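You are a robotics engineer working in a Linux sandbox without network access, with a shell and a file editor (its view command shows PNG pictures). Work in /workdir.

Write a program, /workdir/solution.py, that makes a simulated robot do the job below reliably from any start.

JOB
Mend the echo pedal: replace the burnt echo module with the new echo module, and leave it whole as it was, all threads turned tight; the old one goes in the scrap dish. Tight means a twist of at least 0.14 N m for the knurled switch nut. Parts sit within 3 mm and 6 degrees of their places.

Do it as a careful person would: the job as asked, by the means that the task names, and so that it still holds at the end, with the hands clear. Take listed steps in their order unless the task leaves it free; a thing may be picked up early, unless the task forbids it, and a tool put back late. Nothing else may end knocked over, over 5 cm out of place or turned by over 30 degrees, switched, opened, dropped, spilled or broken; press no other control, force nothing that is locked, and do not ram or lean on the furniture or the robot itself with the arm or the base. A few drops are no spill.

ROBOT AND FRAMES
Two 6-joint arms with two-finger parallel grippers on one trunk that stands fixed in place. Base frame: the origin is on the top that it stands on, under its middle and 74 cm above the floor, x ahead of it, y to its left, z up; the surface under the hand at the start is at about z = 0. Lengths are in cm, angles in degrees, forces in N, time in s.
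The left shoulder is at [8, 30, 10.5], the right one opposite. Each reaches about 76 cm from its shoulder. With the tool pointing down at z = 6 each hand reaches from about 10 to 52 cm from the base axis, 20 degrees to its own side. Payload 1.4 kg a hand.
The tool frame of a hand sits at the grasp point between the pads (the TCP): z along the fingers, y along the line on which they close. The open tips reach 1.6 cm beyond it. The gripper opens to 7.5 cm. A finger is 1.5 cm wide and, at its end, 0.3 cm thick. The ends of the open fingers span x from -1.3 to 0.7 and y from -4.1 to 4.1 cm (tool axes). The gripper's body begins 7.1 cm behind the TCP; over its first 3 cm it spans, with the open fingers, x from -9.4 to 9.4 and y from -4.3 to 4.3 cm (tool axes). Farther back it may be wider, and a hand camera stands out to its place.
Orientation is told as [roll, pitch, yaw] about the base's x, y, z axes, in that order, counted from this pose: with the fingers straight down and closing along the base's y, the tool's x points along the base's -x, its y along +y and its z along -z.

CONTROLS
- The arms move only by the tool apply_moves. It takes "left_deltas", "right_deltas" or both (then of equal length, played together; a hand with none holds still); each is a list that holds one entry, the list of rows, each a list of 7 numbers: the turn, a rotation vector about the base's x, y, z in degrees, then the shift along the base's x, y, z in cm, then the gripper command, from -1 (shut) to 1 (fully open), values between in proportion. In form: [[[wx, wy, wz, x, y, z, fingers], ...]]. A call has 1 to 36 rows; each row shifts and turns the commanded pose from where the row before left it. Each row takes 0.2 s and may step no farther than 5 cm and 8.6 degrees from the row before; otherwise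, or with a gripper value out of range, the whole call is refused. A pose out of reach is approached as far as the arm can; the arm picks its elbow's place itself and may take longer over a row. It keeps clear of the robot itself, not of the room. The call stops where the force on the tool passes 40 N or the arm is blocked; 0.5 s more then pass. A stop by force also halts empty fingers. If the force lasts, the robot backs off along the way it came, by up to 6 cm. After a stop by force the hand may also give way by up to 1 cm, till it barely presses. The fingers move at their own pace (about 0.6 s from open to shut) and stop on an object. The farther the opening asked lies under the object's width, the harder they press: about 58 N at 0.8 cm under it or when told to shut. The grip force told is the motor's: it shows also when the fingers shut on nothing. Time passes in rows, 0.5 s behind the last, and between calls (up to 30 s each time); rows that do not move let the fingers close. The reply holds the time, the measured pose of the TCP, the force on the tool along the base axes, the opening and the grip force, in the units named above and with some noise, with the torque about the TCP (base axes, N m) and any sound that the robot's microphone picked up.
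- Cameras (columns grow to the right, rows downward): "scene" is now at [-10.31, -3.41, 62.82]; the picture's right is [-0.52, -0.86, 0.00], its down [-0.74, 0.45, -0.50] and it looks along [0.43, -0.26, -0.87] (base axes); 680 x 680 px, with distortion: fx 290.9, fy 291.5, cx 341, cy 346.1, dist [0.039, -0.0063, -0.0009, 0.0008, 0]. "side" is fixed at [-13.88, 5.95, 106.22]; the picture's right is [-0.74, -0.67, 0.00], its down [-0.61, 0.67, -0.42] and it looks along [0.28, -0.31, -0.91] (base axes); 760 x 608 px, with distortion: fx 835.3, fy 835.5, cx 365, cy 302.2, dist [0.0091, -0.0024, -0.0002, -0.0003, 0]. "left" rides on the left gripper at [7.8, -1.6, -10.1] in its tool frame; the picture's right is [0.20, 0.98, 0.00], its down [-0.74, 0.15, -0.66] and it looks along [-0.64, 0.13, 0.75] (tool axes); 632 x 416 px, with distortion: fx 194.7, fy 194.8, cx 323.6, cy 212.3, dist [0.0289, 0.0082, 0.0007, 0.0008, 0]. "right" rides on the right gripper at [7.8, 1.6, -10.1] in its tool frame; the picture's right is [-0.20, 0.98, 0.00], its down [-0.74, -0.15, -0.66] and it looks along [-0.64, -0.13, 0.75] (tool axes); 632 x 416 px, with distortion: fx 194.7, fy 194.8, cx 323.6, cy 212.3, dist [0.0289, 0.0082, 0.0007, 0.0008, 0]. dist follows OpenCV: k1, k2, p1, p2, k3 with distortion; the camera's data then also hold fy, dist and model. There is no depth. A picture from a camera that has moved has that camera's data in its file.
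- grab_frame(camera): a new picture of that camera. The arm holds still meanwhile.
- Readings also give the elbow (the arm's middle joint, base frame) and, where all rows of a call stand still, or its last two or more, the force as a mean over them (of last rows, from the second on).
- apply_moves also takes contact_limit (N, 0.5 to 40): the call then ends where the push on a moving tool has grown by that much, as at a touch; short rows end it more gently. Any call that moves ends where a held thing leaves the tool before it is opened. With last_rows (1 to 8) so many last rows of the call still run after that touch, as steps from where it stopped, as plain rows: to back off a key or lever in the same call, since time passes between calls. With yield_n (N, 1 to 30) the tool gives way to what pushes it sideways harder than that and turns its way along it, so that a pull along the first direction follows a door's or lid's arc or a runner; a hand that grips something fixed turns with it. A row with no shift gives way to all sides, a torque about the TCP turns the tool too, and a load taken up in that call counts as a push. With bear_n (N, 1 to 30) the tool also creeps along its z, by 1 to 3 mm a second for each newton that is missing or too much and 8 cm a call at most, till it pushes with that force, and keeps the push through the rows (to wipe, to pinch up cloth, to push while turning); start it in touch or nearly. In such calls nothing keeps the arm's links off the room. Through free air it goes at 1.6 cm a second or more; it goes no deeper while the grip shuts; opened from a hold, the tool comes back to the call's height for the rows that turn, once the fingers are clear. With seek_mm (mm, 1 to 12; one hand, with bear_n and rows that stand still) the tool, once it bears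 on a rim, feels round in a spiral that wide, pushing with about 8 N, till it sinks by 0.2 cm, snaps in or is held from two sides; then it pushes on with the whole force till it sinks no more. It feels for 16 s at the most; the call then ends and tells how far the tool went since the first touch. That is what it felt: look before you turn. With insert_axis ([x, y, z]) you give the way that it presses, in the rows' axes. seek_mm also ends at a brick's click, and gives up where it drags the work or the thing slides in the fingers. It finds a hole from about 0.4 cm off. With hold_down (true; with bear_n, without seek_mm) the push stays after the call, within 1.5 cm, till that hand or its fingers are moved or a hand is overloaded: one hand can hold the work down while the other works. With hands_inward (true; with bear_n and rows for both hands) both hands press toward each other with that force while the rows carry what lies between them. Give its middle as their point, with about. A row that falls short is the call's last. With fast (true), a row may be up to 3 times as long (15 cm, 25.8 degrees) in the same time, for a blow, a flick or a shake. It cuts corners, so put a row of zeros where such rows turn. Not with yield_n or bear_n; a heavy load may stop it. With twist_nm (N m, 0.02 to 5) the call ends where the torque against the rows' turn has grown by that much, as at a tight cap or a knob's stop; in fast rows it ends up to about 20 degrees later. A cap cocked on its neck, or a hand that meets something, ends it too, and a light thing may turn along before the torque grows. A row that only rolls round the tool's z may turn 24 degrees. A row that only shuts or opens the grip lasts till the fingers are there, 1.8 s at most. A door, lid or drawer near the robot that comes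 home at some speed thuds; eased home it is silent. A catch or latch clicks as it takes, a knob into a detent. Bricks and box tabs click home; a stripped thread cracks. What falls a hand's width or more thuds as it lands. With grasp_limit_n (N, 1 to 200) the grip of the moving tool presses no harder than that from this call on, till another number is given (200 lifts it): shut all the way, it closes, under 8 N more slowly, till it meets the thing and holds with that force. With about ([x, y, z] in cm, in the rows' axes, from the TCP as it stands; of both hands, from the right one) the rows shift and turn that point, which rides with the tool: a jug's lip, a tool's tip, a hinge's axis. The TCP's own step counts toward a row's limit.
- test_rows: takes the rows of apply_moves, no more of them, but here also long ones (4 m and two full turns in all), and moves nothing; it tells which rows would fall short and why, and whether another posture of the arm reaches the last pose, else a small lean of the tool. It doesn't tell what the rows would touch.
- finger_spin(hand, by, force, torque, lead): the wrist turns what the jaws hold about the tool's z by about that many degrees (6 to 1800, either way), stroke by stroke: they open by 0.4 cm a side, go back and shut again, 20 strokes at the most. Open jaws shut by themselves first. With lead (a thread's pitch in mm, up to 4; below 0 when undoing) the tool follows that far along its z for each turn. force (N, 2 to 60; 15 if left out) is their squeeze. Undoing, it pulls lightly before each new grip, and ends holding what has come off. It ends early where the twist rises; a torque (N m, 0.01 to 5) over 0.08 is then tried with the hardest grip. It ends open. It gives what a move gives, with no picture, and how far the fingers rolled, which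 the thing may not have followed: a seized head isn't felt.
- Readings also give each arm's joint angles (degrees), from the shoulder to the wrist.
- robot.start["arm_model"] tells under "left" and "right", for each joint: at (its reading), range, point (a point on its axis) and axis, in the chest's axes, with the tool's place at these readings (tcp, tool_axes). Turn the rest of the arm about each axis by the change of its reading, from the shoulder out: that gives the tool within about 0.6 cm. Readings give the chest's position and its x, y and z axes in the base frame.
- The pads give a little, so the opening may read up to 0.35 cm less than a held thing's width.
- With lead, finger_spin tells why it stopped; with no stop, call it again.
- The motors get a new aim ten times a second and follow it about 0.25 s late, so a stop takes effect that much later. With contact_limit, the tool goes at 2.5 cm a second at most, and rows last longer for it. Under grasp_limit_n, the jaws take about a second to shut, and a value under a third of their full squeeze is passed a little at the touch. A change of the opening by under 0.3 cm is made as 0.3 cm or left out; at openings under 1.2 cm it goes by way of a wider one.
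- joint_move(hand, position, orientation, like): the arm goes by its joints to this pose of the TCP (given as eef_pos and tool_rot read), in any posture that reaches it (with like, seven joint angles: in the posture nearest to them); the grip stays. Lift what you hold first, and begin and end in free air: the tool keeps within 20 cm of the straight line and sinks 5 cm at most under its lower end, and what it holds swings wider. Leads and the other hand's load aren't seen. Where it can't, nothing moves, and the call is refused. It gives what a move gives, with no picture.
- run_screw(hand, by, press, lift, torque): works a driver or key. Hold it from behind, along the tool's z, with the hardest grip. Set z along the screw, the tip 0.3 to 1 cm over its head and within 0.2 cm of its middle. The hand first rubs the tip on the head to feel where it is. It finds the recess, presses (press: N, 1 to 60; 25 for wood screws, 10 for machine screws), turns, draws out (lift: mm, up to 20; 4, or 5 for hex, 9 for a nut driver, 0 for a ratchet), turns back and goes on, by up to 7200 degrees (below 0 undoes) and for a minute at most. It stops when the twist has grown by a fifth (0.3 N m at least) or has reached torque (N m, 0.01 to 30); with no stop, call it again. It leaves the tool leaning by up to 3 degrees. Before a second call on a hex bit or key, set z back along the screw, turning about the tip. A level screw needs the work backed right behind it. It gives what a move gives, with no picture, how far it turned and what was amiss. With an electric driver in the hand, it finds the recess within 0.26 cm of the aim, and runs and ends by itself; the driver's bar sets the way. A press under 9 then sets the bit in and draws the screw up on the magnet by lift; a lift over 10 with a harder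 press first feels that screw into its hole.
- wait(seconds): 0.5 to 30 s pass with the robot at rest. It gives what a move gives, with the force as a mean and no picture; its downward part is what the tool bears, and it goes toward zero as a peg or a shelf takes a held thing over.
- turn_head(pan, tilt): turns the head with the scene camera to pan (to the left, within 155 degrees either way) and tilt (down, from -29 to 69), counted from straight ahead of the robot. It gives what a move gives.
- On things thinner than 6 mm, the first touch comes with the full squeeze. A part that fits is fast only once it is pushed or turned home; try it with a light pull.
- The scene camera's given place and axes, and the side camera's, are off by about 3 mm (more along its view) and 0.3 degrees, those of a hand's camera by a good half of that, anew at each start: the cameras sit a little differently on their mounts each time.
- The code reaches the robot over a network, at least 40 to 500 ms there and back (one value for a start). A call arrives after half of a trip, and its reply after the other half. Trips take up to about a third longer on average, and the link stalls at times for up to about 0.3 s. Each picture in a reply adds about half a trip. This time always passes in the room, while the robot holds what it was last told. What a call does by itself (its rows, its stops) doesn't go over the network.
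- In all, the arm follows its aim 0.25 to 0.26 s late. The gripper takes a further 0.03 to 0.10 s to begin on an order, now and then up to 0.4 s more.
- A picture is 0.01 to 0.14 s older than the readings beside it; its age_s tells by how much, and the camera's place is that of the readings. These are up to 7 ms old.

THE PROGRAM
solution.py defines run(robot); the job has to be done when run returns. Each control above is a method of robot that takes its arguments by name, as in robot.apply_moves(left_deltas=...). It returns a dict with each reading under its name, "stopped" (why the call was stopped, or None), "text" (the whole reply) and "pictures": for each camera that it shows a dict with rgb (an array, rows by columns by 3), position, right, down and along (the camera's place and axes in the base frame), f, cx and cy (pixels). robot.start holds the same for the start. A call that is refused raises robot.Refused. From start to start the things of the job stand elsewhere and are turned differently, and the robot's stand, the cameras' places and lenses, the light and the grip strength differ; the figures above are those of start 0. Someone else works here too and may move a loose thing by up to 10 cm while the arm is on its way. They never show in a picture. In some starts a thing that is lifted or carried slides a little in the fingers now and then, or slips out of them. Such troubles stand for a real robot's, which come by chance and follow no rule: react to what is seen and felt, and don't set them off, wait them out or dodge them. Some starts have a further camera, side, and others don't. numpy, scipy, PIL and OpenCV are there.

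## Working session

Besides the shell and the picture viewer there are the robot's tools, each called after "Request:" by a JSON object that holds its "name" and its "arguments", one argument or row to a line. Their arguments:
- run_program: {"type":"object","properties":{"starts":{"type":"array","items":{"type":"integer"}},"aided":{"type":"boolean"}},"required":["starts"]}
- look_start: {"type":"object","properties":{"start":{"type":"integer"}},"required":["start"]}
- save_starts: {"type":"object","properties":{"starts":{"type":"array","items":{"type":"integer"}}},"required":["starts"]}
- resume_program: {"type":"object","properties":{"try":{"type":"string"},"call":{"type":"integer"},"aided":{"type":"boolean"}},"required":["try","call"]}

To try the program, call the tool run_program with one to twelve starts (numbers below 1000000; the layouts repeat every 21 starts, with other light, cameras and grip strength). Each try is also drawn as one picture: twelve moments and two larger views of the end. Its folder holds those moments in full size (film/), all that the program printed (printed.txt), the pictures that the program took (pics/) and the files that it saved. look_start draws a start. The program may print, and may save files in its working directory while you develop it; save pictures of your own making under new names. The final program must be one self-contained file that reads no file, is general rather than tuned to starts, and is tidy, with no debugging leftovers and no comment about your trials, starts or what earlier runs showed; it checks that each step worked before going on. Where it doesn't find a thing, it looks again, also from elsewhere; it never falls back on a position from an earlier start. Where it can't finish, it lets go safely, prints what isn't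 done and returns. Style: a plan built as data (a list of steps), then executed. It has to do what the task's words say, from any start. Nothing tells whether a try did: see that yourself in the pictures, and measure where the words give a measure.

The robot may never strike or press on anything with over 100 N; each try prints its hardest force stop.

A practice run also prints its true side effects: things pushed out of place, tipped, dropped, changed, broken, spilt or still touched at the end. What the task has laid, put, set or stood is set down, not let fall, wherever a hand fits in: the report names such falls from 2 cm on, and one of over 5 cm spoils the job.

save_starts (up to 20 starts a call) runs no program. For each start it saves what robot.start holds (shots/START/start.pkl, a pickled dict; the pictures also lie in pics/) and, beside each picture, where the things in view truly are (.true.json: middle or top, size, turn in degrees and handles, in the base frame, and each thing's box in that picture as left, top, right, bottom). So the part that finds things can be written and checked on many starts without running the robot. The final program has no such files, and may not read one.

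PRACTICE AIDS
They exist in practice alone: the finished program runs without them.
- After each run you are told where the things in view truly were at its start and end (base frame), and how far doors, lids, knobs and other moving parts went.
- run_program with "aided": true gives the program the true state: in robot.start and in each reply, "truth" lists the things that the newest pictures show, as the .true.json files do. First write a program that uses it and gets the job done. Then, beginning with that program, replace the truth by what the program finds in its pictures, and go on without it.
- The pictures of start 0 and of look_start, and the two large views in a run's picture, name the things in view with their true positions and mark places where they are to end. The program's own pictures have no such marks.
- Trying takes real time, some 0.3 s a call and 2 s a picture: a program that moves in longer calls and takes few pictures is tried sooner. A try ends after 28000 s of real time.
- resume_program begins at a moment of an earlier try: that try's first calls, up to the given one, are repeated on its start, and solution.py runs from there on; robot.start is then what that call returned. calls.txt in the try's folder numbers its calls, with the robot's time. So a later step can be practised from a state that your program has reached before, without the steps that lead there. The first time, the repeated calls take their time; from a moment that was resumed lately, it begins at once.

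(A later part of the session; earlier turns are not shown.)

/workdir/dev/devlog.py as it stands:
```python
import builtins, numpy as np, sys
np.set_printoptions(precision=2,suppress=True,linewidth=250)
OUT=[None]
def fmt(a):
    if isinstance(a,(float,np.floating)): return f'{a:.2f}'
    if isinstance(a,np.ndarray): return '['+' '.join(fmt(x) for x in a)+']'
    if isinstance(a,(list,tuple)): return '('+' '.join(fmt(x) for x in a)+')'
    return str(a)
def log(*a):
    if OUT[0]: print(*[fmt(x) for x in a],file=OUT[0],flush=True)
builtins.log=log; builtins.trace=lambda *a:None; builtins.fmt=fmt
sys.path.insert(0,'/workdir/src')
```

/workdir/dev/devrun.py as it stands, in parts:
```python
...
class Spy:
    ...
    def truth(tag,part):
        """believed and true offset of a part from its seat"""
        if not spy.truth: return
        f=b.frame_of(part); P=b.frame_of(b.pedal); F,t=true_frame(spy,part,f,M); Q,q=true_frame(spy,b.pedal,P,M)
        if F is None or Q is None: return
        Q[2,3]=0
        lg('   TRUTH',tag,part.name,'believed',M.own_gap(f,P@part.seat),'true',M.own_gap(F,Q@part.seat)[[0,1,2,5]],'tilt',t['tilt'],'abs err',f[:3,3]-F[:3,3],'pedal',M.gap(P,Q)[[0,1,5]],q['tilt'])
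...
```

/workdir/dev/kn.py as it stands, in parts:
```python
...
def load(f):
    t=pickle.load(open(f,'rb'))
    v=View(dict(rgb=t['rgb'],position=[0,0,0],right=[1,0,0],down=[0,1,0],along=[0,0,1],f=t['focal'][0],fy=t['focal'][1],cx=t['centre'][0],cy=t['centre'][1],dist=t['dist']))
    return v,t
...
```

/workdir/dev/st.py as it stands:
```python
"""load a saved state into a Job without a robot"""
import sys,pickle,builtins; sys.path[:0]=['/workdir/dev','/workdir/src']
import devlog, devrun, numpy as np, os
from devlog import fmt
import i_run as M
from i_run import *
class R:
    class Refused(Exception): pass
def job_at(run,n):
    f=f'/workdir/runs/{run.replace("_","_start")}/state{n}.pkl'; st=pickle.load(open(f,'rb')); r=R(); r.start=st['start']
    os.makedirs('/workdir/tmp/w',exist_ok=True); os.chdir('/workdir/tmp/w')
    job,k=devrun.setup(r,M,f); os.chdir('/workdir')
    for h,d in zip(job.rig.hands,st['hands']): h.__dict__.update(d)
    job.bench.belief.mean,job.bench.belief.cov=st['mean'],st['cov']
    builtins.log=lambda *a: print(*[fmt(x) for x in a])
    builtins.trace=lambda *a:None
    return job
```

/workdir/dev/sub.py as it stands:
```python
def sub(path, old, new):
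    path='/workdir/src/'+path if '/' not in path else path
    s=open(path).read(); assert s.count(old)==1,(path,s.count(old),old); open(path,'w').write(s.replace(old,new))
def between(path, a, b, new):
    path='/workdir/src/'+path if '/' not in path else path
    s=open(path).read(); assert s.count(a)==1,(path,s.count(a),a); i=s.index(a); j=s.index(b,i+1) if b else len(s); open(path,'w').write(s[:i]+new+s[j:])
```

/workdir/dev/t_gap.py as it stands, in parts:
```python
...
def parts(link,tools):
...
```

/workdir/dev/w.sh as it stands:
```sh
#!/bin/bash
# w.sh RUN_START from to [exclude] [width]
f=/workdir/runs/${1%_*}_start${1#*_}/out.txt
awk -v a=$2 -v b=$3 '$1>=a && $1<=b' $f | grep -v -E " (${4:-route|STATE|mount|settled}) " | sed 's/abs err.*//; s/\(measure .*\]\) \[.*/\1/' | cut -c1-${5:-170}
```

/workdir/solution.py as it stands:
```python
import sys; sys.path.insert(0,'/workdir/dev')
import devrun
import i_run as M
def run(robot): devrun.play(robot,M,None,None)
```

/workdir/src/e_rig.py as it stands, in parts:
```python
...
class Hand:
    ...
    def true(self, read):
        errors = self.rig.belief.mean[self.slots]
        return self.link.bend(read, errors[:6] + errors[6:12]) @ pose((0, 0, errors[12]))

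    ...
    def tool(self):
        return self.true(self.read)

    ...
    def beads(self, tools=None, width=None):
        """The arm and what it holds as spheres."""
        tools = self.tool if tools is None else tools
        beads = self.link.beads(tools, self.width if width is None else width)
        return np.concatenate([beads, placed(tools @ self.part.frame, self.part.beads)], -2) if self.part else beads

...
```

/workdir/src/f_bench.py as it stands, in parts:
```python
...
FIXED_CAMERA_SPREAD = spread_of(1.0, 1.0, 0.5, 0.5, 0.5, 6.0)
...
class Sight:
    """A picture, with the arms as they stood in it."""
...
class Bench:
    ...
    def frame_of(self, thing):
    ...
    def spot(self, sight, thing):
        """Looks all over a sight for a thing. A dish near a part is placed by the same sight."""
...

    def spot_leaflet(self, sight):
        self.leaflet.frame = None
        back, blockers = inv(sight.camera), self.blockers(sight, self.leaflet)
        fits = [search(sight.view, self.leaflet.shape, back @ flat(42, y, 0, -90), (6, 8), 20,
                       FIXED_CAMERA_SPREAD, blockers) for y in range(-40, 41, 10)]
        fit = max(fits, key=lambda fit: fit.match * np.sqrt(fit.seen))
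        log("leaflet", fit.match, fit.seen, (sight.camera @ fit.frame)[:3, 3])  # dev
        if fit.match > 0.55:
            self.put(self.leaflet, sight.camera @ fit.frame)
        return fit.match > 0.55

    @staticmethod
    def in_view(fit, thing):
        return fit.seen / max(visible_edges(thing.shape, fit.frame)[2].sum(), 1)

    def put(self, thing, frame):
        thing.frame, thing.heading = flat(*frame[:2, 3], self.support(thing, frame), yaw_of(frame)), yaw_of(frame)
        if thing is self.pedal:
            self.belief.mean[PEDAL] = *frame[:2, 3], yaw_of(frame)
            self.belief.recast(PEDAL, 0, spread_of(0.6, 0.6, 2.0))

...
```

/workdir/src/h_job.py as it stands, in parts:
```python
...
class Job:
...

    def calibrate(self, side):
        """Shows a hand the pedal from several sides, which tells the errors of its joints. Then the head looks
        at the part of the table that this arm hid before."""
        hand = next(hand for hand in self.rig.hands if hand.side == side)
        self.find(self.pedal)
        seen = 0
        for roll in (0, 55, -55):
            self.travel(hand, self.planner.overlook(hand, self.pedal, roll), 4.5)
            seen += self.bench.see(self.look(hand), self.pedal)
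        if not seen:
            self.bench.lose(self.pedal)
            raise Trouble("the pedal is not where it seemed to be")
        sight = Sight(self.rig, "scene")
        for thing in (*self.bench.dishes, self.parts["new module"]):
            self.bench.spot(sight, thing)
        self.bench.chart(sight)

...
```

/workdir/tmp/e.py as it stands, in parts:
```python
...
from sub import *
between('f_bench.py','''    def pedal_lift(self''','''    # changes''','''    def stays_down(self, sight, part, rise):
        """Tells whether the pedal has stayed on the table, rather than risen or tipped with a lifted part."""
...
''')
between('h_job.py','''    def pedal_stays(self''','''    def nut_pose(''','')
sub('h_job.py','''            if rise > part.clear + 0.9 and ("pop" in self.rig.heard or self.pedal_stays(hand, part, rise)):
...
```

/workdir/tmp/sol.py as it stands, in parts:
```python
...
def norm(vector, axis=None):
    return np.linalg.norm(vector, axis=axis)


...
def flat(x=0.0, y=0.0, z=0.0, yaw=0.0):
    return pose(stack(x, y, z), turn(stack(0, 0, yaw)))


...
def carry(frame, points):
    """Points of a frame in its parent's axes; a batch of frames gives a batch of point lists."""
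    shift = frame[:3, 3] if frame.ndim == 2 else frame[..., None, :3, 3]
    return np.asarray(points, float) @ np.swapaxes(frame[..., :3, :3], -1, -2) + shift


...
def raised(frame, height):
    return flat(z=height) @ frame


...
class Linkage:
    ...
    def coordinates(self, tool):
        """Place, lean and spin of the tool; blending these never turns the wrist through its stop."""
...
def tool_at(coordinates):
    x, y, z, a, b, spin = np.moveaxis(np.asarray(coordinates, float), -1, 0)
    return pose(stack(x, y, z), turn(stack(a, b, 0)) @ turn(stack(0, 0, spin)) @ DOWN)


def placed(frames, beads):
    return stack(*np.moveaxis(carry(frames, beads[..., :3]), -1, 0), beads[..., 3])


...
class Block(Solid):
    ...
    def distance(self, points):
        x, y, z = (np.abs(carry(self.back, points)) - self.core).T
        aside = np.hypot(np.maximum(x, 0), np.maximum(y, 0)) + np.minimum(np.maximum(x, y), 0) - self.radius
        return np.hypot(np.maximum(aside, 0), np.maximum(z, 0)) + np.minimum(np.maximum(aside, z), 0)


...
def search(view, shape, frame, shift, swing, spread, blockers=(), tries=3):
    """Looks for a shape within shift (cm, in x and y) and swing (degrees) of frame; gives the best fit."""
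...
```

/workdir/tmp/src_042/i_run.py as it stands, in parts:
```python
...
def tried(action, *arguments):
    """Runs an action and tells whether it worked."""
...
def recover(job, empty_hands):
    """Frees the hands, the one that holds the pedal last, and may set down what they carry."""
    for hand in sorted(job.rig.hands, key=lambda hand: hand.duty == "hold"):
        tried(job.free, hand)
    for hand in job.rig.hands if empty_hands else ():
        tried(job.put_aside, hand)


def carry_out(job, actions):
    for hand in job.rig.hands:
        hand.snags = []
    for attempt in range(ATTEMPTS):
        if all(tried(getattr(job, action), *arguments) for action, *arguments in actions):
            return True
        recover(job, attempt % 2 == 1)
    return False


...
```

View /workdir/tmp/v.png

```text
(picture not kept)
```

```bash
cd /workdir; export OMP_NUM_THREADS=1; cat > tmp/l1.py <<'EOF'
import sys; sys.path.insert(0,'/workdir/dev')
from st import *
job=job_at('044_46',371); b=job.bench; h=job.rig.hands[1]
cov=b.parts['cover']; L=flat(43.7,-11,0,-90); blk=b.leaflet.blocks[0]
end=raised(h.tool,-3.5); rel=inv(cov.frame)@end
start=b.frame_of(b.pedal)@cov.seat@rel
c0,c1=h.link.coordinates(start),h.link.coordinates(end)
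print(c0,c1)
for s in np.linspace(0,1,9):
    c=c0+(c1-c0)*s; c[2]=9.99; t=tool_at(c)
    be=np.vstack([h.link.beads(t,5.8),placed(t@inv(rel),cov.beads)]); d=blk.distance(carry(inv(L),be[:,:3]))-be[:,3]; k=d.argmin(); print(round(s,2),k,round(d[k],1),be[k].round(1))
o=job.rig.hands[0]; be=o.beads(); d=blk.distance(carry(inv(L),be[:,:3]))-be[:,3]; print('other',d.min(), o.tool[:3,3])
EOF
python tmp/l1.py; grep -h "leaflet" runs/044_start46/printed.txt | head -3; ls runs/044_start46/film | head -20
```

```text
[ 24.35 -20.83   3.19   4.66   3.54 123.39] [27.73 -3.06  2.58  6.03 -0.32 83.59]
0.0 170 6.6 [ 29.9 -24.2   7.8   0.4]
0.12 170 6.5 [ 30.  -22.5   7.8   0.4]
0.25 170 6.5 [ 30.  -20.7   7.8   0.4]
0.38 170 6.5 [ 30.1 -18.9   7.8   0.4]
0.5 170 6.5 [ 30.1 -17.    7.8   0.4]
0.62 170 6.5 [ 30.  -15.2   7.8   0.4]
0.75 170 6.5 [ 30.  -13.2   7.8   0.4]
0.88 150 6.4 [30.2  4.   7.8  0.4]
1.0 150 5.3 [31.4  5.9  7.8  0.4]
other 33.330271684013795 [19.04 45.1  15.18]
00_0s.png
01_28s.png
02_78s.png
03_153s.png
04_247s.png
05_396s.png
06_577s.png
07_712s.png
08_885s.png
09_1147s.png
10_1333s.png
11_1552s.png
```

```bash
cd /workdir; echo ---13; dev/w.sh 044_13 774 786 "measure|gauge" 230; echo ---43;  dev/w.sh 044_43 680 690 "measure|gauge" 230; echo ---42; dev/w.sh 044_42 676 684 "measure|gauge" 200
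```

```text
---13
774 stroke 0.11 None [-0.02 0.07 0.18 0.54 -0.46 1.17] [2.10 2.40 6.60] [-0.04 -0.09 0.17] 1.94 back [0.00 0.00]
774 holder [0.30 1.60 23.80] [0.00 -0.01 0.00 0.09 -0.04 -0.00]
775 stroke 0.11 None [0.02 0.06 0.17 0.47 -0.25 1.57] [1.00 2.00 6.40] [-0.19 -0.15 0.24] 1.94 back [0.00 0.00]
775 holder [-0.40 0.20 22.10] [0.01 -0.01 0.00 0.09 -0.04 -0.00]
776 ease right [-0.41 0.46 0.24 1.75 1.15 0.99]
780    TRUTH seat nut believed [0.00 0.00 0.12 0.00 0.00 0.00] true [-0.01 -0.06 -0.05 48.00] tilt 0 
783 settled right [0.14 1.12 -0.24 2.46 -0.13 0.15] lag [0.29 -0.22 1.32 -9.88 1.10 -0.78]
783 TROUBLE screw_on the right hand did not get to its goal
784 ease left [0.25 -5.41 5.75 -16.12 1.82 -0.09]
785 ease left [0.30 -0.39 0.63 -1.43 -0.62 0.09]
---43
681    TRUTH seat nut believed [0.00 0.00 0.46 0.00 0.00 0.00] true [0.00 -0.02 0.45 119.00] tilt 0 
683 settled right [-0.02 0.05 0.04 -0.23 0.23 -0.17] lag [-2.84 -0.15 0.69 -0.64 1.84 -2.23]
684 shut nut 1.94 2.15
685 stroke 0.46 None [0.09 -0.18 -0.06 -0.22 2.39 0.77] [-1.30 1.90 -1.70] [-0.02 -0.15 0.07] 1.94 back [-0.06 0.08]
688    !! apply_moves (right hand out of reach, approached as far as the arm can: row 9 (row 9: the arm would meet the robot's body; short by 0.0 cm and 4.0 degrees))
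688 TROUBLE screw_on the right hand did not get to its goal
689 ease left [-1.85 -3.15 6.36 -10.75 8.40 2.62]
---42
676    TRUTH seat nut believed [0.00 0.00 0.05 0.00 0.00 0.00] true [-0.02 -0.02 0.05 128.00] tilt 0 
679 settled right [0.04 0.07 0.05 -0.11 0.08 -0.12] lag [0.00 0.85 -0.65 -0.09 -0.13 -0.23]
680 shut nut 2.04 2.15
681    !! apply_moves (stopped in row 13 (right hand): the torque grew by the amount asked; the commanded pose is now the measured one)
681 stroke 0.05 twist [0.00 0.00 0.00 0.00 0.00 0.00] [-0.80 1.50 0.00] [0.04 0.08 -0.05] 1.92 back [-0.19 0.00]
681 holder after stop [0.80 -0.60 1.90]
682    !! apply_moves (stopped in row 11 (left hand): the arm was blocked (hand on something outside); the commanded pose is now the measured one)
682 TROUBLE screw_on the left hand was stopped in row 11 (left hand): the arm was blocked (hand on something outside); the commanded pose is now the measured one
```

```bash
cd /workdir; export OMP_NUM_THREADS=1 OPENBLAS_NUM_THREADS=1; cp -r src tmp/src_044; python - <<'EOF'
import sys; sys.path.insert(0,'dev')
from sub import *
between('f_bench.py','    def spot_leaflet(self, sight):','    @staticmethod','''    def spot_leaflet(self, sight):
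        """Looks for the leaflet along the far side of the table, or round the place where it stood."""
        back, blockers, stood = inv(sight.camera), self.blockers(sight, self.leaflet), self.leaflet.frame
        starts = [flat(42, y, 0, -90) for y in range(-40, 41, 10)]
        if stood is not None:
            starts = [stood @ flat(x, y) for x in (-7, 0, 7) for y in (-5, 0, 5)]
        fit = max((search(sight.view, self.leaflet.shape, back @ start, (6, 8), 20, FIXED_CAMERA_SPREAD, blockers)
                   for start in starts), key=lambda fit: fit.match * np.sqrt(fit.seen))
        log("leaflet", fit.match, fit.seen, self.in_view(fit, self.leaflet), (sight.camera @ fit.frame)[:3, 3])  # dev
        if fit.match > (0.55 if stood is None else 0.8) and (stood is None or self.in_view(fit, self.leaflet) > 0.5):
            self.put(self.leaflet, sight.camera @ fit.frame)

''')
sub('h_job.py','''    def calibrate(self, side):''','''    def glance(self):
        """Lets the head see where the leaflet and the dishes stand now; someone may have moved them."""
        sight = Sight(self.rig, "scene")
        self.bench.spot_leaflet(sight)
        for dish in self.bench.dishes:
            self.bench.spot(sight, dish)

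    def calibrate(self, side):''')
EOF
grep -n "spot_leaflet" src/*.py; ls runs/044_start46/pics | grep scene | tr '\n' ' '; grep -n "STATE" runs/044_start46/out.txt | head -5; grep -n "grab_frame" runs/044_start46/calls.txt | head -12 | tr '\n' ';'; cat runs/044_start46/pics/002_scene.json | head -c 600
```

```text
src/f_bench.py:191:    def spot_leaflet(self, sight):
src/h_job.py:99:        bench.spot_leaflet(sight)
src/h_job.py:106:            bench.spot_leaflet(sight)
src/h_job.py:114:        self.bench.spot_leaflet(sight)
000_scene.json 000_scene.png 002_scene.json 002_scene.png 011_scene.json 011_scene.png 012_scene.json 012_scene.png 017_scene.json 017_scene.png 034_scene.json 034_scene.png 047_scene.json 047_scene.png 788_scene.json 788_scene.png 794_scene.json 794_scene.png 798_scene.json 798_scene.png 1:0 STATE 0 step 0 t 0
19:16 STATE 16 step 1 t 35.10
38:25 STATE 25 step 2 t 60.90
57:35 STATE 35 step 3 t 88.00
94:80 STATE 80 step 4 t 168.00
2:2 1.9 s grab_frame;8:8 20.9 s grab_frame;9:9 21.5 s grab_frame;10:10 23.0 s grab_frame;12:12 27.2 s grab_frame;13:13 27.8 s grab_frame;16:16 35.5 s grab_frame;20:20 50.1 s grab_frame;22:22 54.6 s grab_frame;24:24 61.2 s grab_frame;25:25 61.8 s grab_frame;30:30 78.3 s grab_frame;{"position": [-10.41, -0.0, 61.92], "right": [0.0004, -1.0, 0.0], "down": [-0.9322, -0.0004, -0.362], "along": [0.362, 0.0001, -0.9322], "f": 337.4, "cx": 341.0, "cy": 346.1, "fy": 338.1, "dist": [0.039, -0.0063, -0.0009, 0.0008, 0], "model": "radial", "age_s": 0.021}
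```

```bash
cd /workdir; export OMP_NUM_THREADS=1 OPENBLAS_NUM_THREADS=1; cat > dev/t_glance.py <<'EOF'
import sys,glob,re,json,time; sys.path.insert(0,'/workdir/dev')
from st import *
from PIL import Image
T=pickle.load(open('/workdir/tmp/truth.pkl','rb'))
def tr(s,name):
    for f in sorted(glob.glob(f'/workdir/shots/{s%21}/pics/*.true.json')+glob.glob(f'/workdir/shots/{s%21+21}/pics/*.true.json')):
        d=json.load(open(f)); d=d if isinstance(d,list) else d.get('things',d)
        for t in d:
            if t['name']==name and 'size' in t: return t
rng=np.random.default_rng(1)
for run in sys.argv[1:]:
  for d in sorted(glob.glob(f'/workdir/runs/{run}_start*')):
    s=int(d.split('start')[1]); st=[int(l.split()[0]) for l in open(d+'/out.txt') if ' STATE ' in l][2:4]
    pics=[p for p in sorted(glob.glob(d+'/pics/0[0-7]?_scene.png'))][-2:]
    out=[]
    for n,p in zip(st,pics):
        job=job_at(f'{run}_{s}',n); b=job.bench; L=[]; builtins.log=lambda *a: L.append(a)
        pic=json.load(open(p[:-3]+'json')); pic['rgb']=np.array(Image.open(p).convert('RGB'))
        sight=Sight(job.rig,'scene',pic); old=[x.frame for x in (b.leaflet,b.spares,b.scrap)]
        a=rng.uniform(0,6.28); b.leaflet.frame=moved=flat(*rng.uniform(0,9)*np.array([np.cos(a),np.sin(a)]))@old[0]@flat(yaw=rng.uniform(-12,12))
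        t0=time.time(); b.spot_leaflet(sight); t1=time.time()-t0
        for x in b.dishes: b.spot(sight,x)
        l=L[0]; e=gap(b.leaflet.frame,old[0])[[0,1,5]]
        out.append('m%.2f v%.2f %s | %s'%(l[1],l[3],'kept' if b.leaflet.frame is moved else np.round(e,1),' '.join('kept' if x.frame is o else '%.1f'%norm(gap(x.frame,o)[:2]) for x,o in zip(b.dishes,old[1:]))))
    print(run,s,'  ||  '.join(out),'%.1fs'%t1,flush=True)
EOF
(python dev/t_glance.py 042 039 > tmp/g2.txt 2>&1 &); python dev/t_glance.py 044 041; sleep 3; cat tmp/g2.txt
```

```text
044 13 m0.91 v0.61 [-1.  -0.   0.4] | 0.0 0.0  ||  m0.98 v0.71 [-0.4 -0.  -1.2] | 0.0 kept 4.5s
044 14 m0.91 v0.73 [-0.2 -0.2 -0.9] | 0.0 kept  ||  m0.96 v0.72 [-0.1 -0.1 -0.6] | 0.0 kept 4.4s
044 17 m0.86 v0.56 [-0.9 -0.2 -0.1] | 0.0 kept  ||  m0.92 v0.68 [0.4 0.1 0.9] | 0.0 kept 4.2s
044 40 m0.93 v0.75 [-0.6  0.2  1.6] | kept 0.0  ||  m0.95 v0.76 [-0.7  0.2  1.4] | kept 0.0 3.0s
044 42 m0.95 v0.77 [-1.1 -0.1  0.2] | 0.0 kept  ||  m0.98 v0.72 [-1.1 -0.1  0.1] | 0.0 kept 4.7s
044 43 m0.97 v0.77 [ 0.2 -0.1 -0.5] | 0.0 kept  ||  m0.93 v0.62 [-0.4  0.1  0.2] | 0.0 kept 2.9s
044 46 m0.95 v0.79 [-1.  -0.2 -0. ] | 0.0 kept  ||  m0.98 v0.75 [-0.4 -0.3 -1.6] | 0.0 kept 4.4s
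044 48 m0.95 v0.78 [-1.  -0.2 -0.1] | 0.0 0.0  ||  m0.89 v0.55 [-0.1 -0.3 -1.2] | 0.0 kept 4.3s
041 13 m0.99 v0.60 [-0.9 -0.   0.3] | 0.0 0.0  ||  m0.99 v0.70 [-0.4 -0.1 -1.3] | 0.0 kept 3.8s
041 14 m0.99 v0.72 [-0.1 -0.2 -0.8] | 0.0 kept  ||  m0.97 v0.72 [-0.1 -0.2 -0.6] | 0.0 kept 3.7s
041 15 m0.99 v0.79 [-0.4 -0.3 -1.4] | 0.0 kept  ||  m0.99 v0.72 [-0.3 -0.3 -1.1] | 0.0 kept 4.0s
041 16 m0.98 v0.77 [-0.2  0.2  0.9] | kept 0.0  ||  m0.97 v0.71 [-0.3  0.3  1.4] | kept 0.0 3.4s
041 17 m0.92 v0.55 [ 0.8  0.  -0.3] | 0.0 kept  ||  m0.95 v0.68 [0.3 0.1 0.9] | 0.1 kept 4.0s
041 18 m0.98 v0.79 [-0.8 -0.   0.6] | 1.1 0.0  ||  m0.99 v0.68 [-0.7 -0.   0.7] | 0.0 kept 4.2s
041 19 m0.95 v0.75 [-0.1  0.1  0.6] | kept 0.6  ||  m0.93 v0.77 [-1.3 -0.2 -0.4] | kept 0.0 2.9s
041 20 m0.99 v0.77 [-1.  -0.   0.4] | 0.0 0.1  ||  m0.99 v0.76 [-0.5 -0.3 -1.6] | 0.0 0.2 3.9s
041 50 m0.98 v0.80 [-1.  -0.2  0.1] | 0.0 0.5  ||  m0.98 v0.75 [-1.  -0.2  0. ] | 0.0 kept 3.5s
042 13 m0.89 v0.70 [-0.9 -0.   0.4] | 0.0 0.0  ||  m0.98 v0.70 [-0.4 -0.  -1.2] | 0.0 kept 4.5s
042 14 m0.95 v0.79 [-0.2 -0.3 -1. ] | 0.0 kept  ||  m0.94 v0.79 [-0.1 -0.2 -0.8] | 0.0 kept 4.4s
042 16 m0.96 v0.78 [-0.3  0.3  1.2] | kept 0.0  ||  m0.91 v0.69 [-0.3  0.3  1.3] | kept 0.0 4.0s
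042 17 m0.87 v0.68 [ 0.1 -0.8  0.1] | 0.0 kept  ||  m0.92 v0.67 [0.4 0.2 0.9] | 0.0 kept 4.0s
042 18 m0.95 v0.79 [-0.3 -0.1 -1.1] | 0.0 0.0  ||  m0.99 v0.67 [-0.3 -0.1 -0.8] | 0.0 kept 4.2s
042 19 m0.90 v0.75 [-0.6  0.2  1.5] | kept 0.0  ||  m0.92 v0.78 [-1.2 -0.1 -0.2] | kept 0.0 3.1s
042 20 m0.98 v0.75 [-1.1 -0.   0.3] | 0.0 0.0  ||  m0.98 v0.77 [-0.6 -0.3 -1.8] | 0.0 0.0 3.8s
042 50 m0.97 v0.79 [-0.6 -0.3 -1.6] | 0.0 0.0  ||  m0.99 v0.74 [-0.6 -0.3 -1.4] | 0.0 0.0 4.1s
039 10 m0.98 v0.72 [ 0.  -0.  -0.1] | 0.0 kept  ||  m0.99 v0.68 [ 0.4 -0.2 -1.8] | 0.0 kept 4.0s
039 11 m0.96 v0.77 [-1.2 -0.   0.2] | kept 0.0  ||  m0.95 v0.74 [-1.2 -0.   0.2] | kept 0.0 3.4s
039 12 m0.99 v0.73 [-0.7 -0.   0.1] | 0.0 0.0  ||  m0.99 v0.78 [-0.4 -0.1 -1.4] | 0.0 0.6 4.2s
039 22 m0.99 v0.76 [ 0.2 -0.1 -0.3] | 0.6 0.0  ||  m0.97 v0.63 [-0.7  0.2  0.5] | 0.0 kept 3.5s
039 23 m0.94 v0.74 [ 0.1  0.  -0.3] | 0.0 0.5  ||  m0.98 v0.66 [-1.1 -0.6  0.3] | 0.0 0.0 4.2s
039 25 m0.98 v0.74 [-1.2 -0.2  0.5] | 0.0 kept  ||  m0.98 v0.75 [-1.2 -0.2  0.4] | 0.0 kept 3.2s
039 27 m0.99 v0.68 [ 0.1 -0.7  0.1] | 0.0 0.0  ||  m0.99 v0.62 [-1.1 -0.2 -0. ] | 0.0 kept 3.4s
039 29 m0.99 v0.81 [-1.1 -0.1  0.1] | 0.0 0.0  ||  m0.96 v0.75 [0.1 0.  0. ] | 0.0 kept 3.2s
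```

```bash
cd /workdir; export OMP_NUM_THREADS=1 OPENBLAS_NUM_THREADS=1; python - <<'EOF'
import sys; sys.path.insert(0,'dev')
from sub import *
sub('i_run.py','''    """Frees the hands, the one that holds the pedal last, and may set down what they carry."""
    for hand in sorted(job.rig.hands, key=lambda hand: hand.duty == "hold"):
        tried(job.free, hand)
''','''    """Frees the hands, the one that holds the pedal last, and may set down what they carry."""
    for hand in sorted(job.rig.hands, key=lambda hand: hand.duty == "hold"):
        tried(job.free, hand)
    tried(job.glance)
''')
sub('i_run.py','''for action, *arguments in actions):
            return True''','''for action, *arguments in actions):
            tried(job.glance)
            return True''')
sub('f_bench.py','''        if fit.match > (0.55 if stood is None else 0.8) and (stood is None or self.in_view(fit, self.leaflet) > 0.5):
''','''        sure = fit.match > 0.8 and self.in_view(fit, self.leaflet) > 0.5
        if sure or (stood is None and fit.match > 0.55):
''')
EOF
cat dev/build.py; cat src/a_geo.py | head -40; sed -n 1,16p src/b_arm.py; (timeout 500 python dev/t_dry.py 13 > tmp/d13.txt 2>&1 &) ; timeout 500 python dev/t_dry.py 19 2>&1 | tail -5; sleep 10; tail -5 tmp/d13.txt
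```

```text
"""Joins src/*.py into one self-contained file."""
import glob, re, sys
HEAD = '''"""Mends the echo pedal: takes it apart, swaps the echo module and puts it together again.

The things are found by fitting their edges in the pictures. The same fits tell the errors of the arms' joints,
so that a hand is led by what its camera sees. PLAN, at the end, lists the steps; each one checks its result.
"""
'''
parts = []
for path in sorted(glob.glob('/workdir/src/[a-z]_*.py')):
    lines = [l for l in open(path).read().split('\n') if not l.rstrip().endswith('# dev') and not re.match(r'from [a-z]_\w+ import \*', l)]
    parts.append('\n'.join(lines).strip('\n'))
text = HEAD + '\n\n\n'.join(parts) + '\n'
for n, l in enumerate(text.split('\n'), 1):
    if len(l) > 120: print('long', n, len(l), l.strip()[:60])
    if re.search(r'\b(log|trace|truth|save)\(', l) and 'np.log' not in l: print('dev left', n, l)
compile(text, 'solution.py', 'exec')
open(sys.argv[1] if len(sys.argv) > 1 else '/workdir/solution.py', 'w').write(text)
print(len(text.split('\n')), 'lines')
import re
from contextlib import suppress

import cv2
import numpy as np
from scipy.spatial import ConvexHull
from scipy.spatial.transform import Rotation

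# ---------------------------------------------------------------- poses (4 x 4, cm and degrees)

DOWN = np.diag([-1.0, 1.0, -1.0])
UP = np.array([0.0, 0.0, 1.0])


class Trouble(Exception):
    """A step did not work as meant."""


class NoWay(Trouble):
    """A hand cannot get through to where it should go."""


def norm(vector, axis=None):
    return np.linalg.norm(vector, axis=axis)


def unit(vector):
    return vector / np.maximum(np.linalg.norm(vector, axis=-1, keepdims=True), 1e-9)


def dot(a, b):
    return np.sum(a * b, axis=-1)


def stack(*columns):
    return np.stack(np.broadcast_arrays(*columns), -1).astype(float)


def wrap(angle, period=360.0):
    return (angle + period / 2) % period - period / 2
from a_geo import *

# ---------------------------------------------------------------- the arms

TIP = 1.6
FINGER_BEADS = ([(x, 0.12, 1.35, 0.27) for x in (0.45, -0.3)] + [(x, 0.2, 0.65, 0.33) for x in (0.38, -0.3, -0.95)]
                + [(x, 0.28, -0.25, 0.45) for x in (0.28, -0.65, -1.6)]
                + [(x, 0.38, -1.4, 0.65) for x in (0.1, -1.2, -2.4)]
                + [(-0.5, 0.6, -3.0, 1.1), (-0.9, 1.2, -4.7, 1.5), (-3.3, 0.6, -4.0, 1.3), (-5.6, 0.6, -5.4, 1.3)])
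BODY_BEADS = ([(x, y, -7.6, 1.7) for x in (-7.8, -5.5, -3.2, -1.0) for y in (-2.7, 0, 2.7)]
              + [(-4.4, 0, z, 3.1) for z in (-10.5, -13.5, -16.5)])
CAMERA_BEADS = [(7.8, -10.1, 2.0), (4.8, -11.2, 1.2), (2.0, -12.0, 1.2)]
LINK_BEADS = [("motor", "cross", 2, 3.5), ("wrist", "cross", 2, 4.0), ("elbow", "wrist", 6, 4.2),
              ("elbow", "shoulder", 4, 4.6)]
SLIM_BEADS = 22
HULL_TRIM = np.repeat([0.15, -0.45, 0.5, -0.45, 0.6, -0.4], [SLIM_BEADS, 6, 5, 15, 4, 10])
                                ^^^^^^^^^^^^
  File "/workdir/src/f_bench.py", line 45, in camera
    return self.hand.tool @ self.hand.mount if self.hand else self.view.told
                                                              ^^^^^^^^^
AttributeError: 'Sight' object has no attribute 'view'
                                ^^^^^^^^^^^^
  File "/workdir/src/f_bench.py", line 45, in camera
    return self.hand.tool @ self.hand.mount if self.hand else self.view.told
                                                              ^^^^^^^^^
AttributeError: 'Sight' object has no attribute 'view'
```

```bash
cd /workdir; export OMP_NUM_THREADS=1 OPENBLAS_NUM_THREADS=1; grep -n "Sight\|Job\." dev/t_dry.py | head; sed -i '0,/^def /s//Job.glance=lambda self:None\ndef /' dev/t_dry.py; timeout 500 python dev/t_dry.py 19 2>&1 | tail -3; python dev/build.py; python -c "import solution"; python -m pyflakes solution.py 2>&1 | head; grep -n -i "start \|trial\|run 0\|debug" solution.py | grep "#\|\"\"\"" | head
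```

```text
44:    Sight.__init__=sinit
58:    Job.shut=shut
041_19 cpu 53 calls 460 []
2099 lines
python3.13: No module named pyflakes
```

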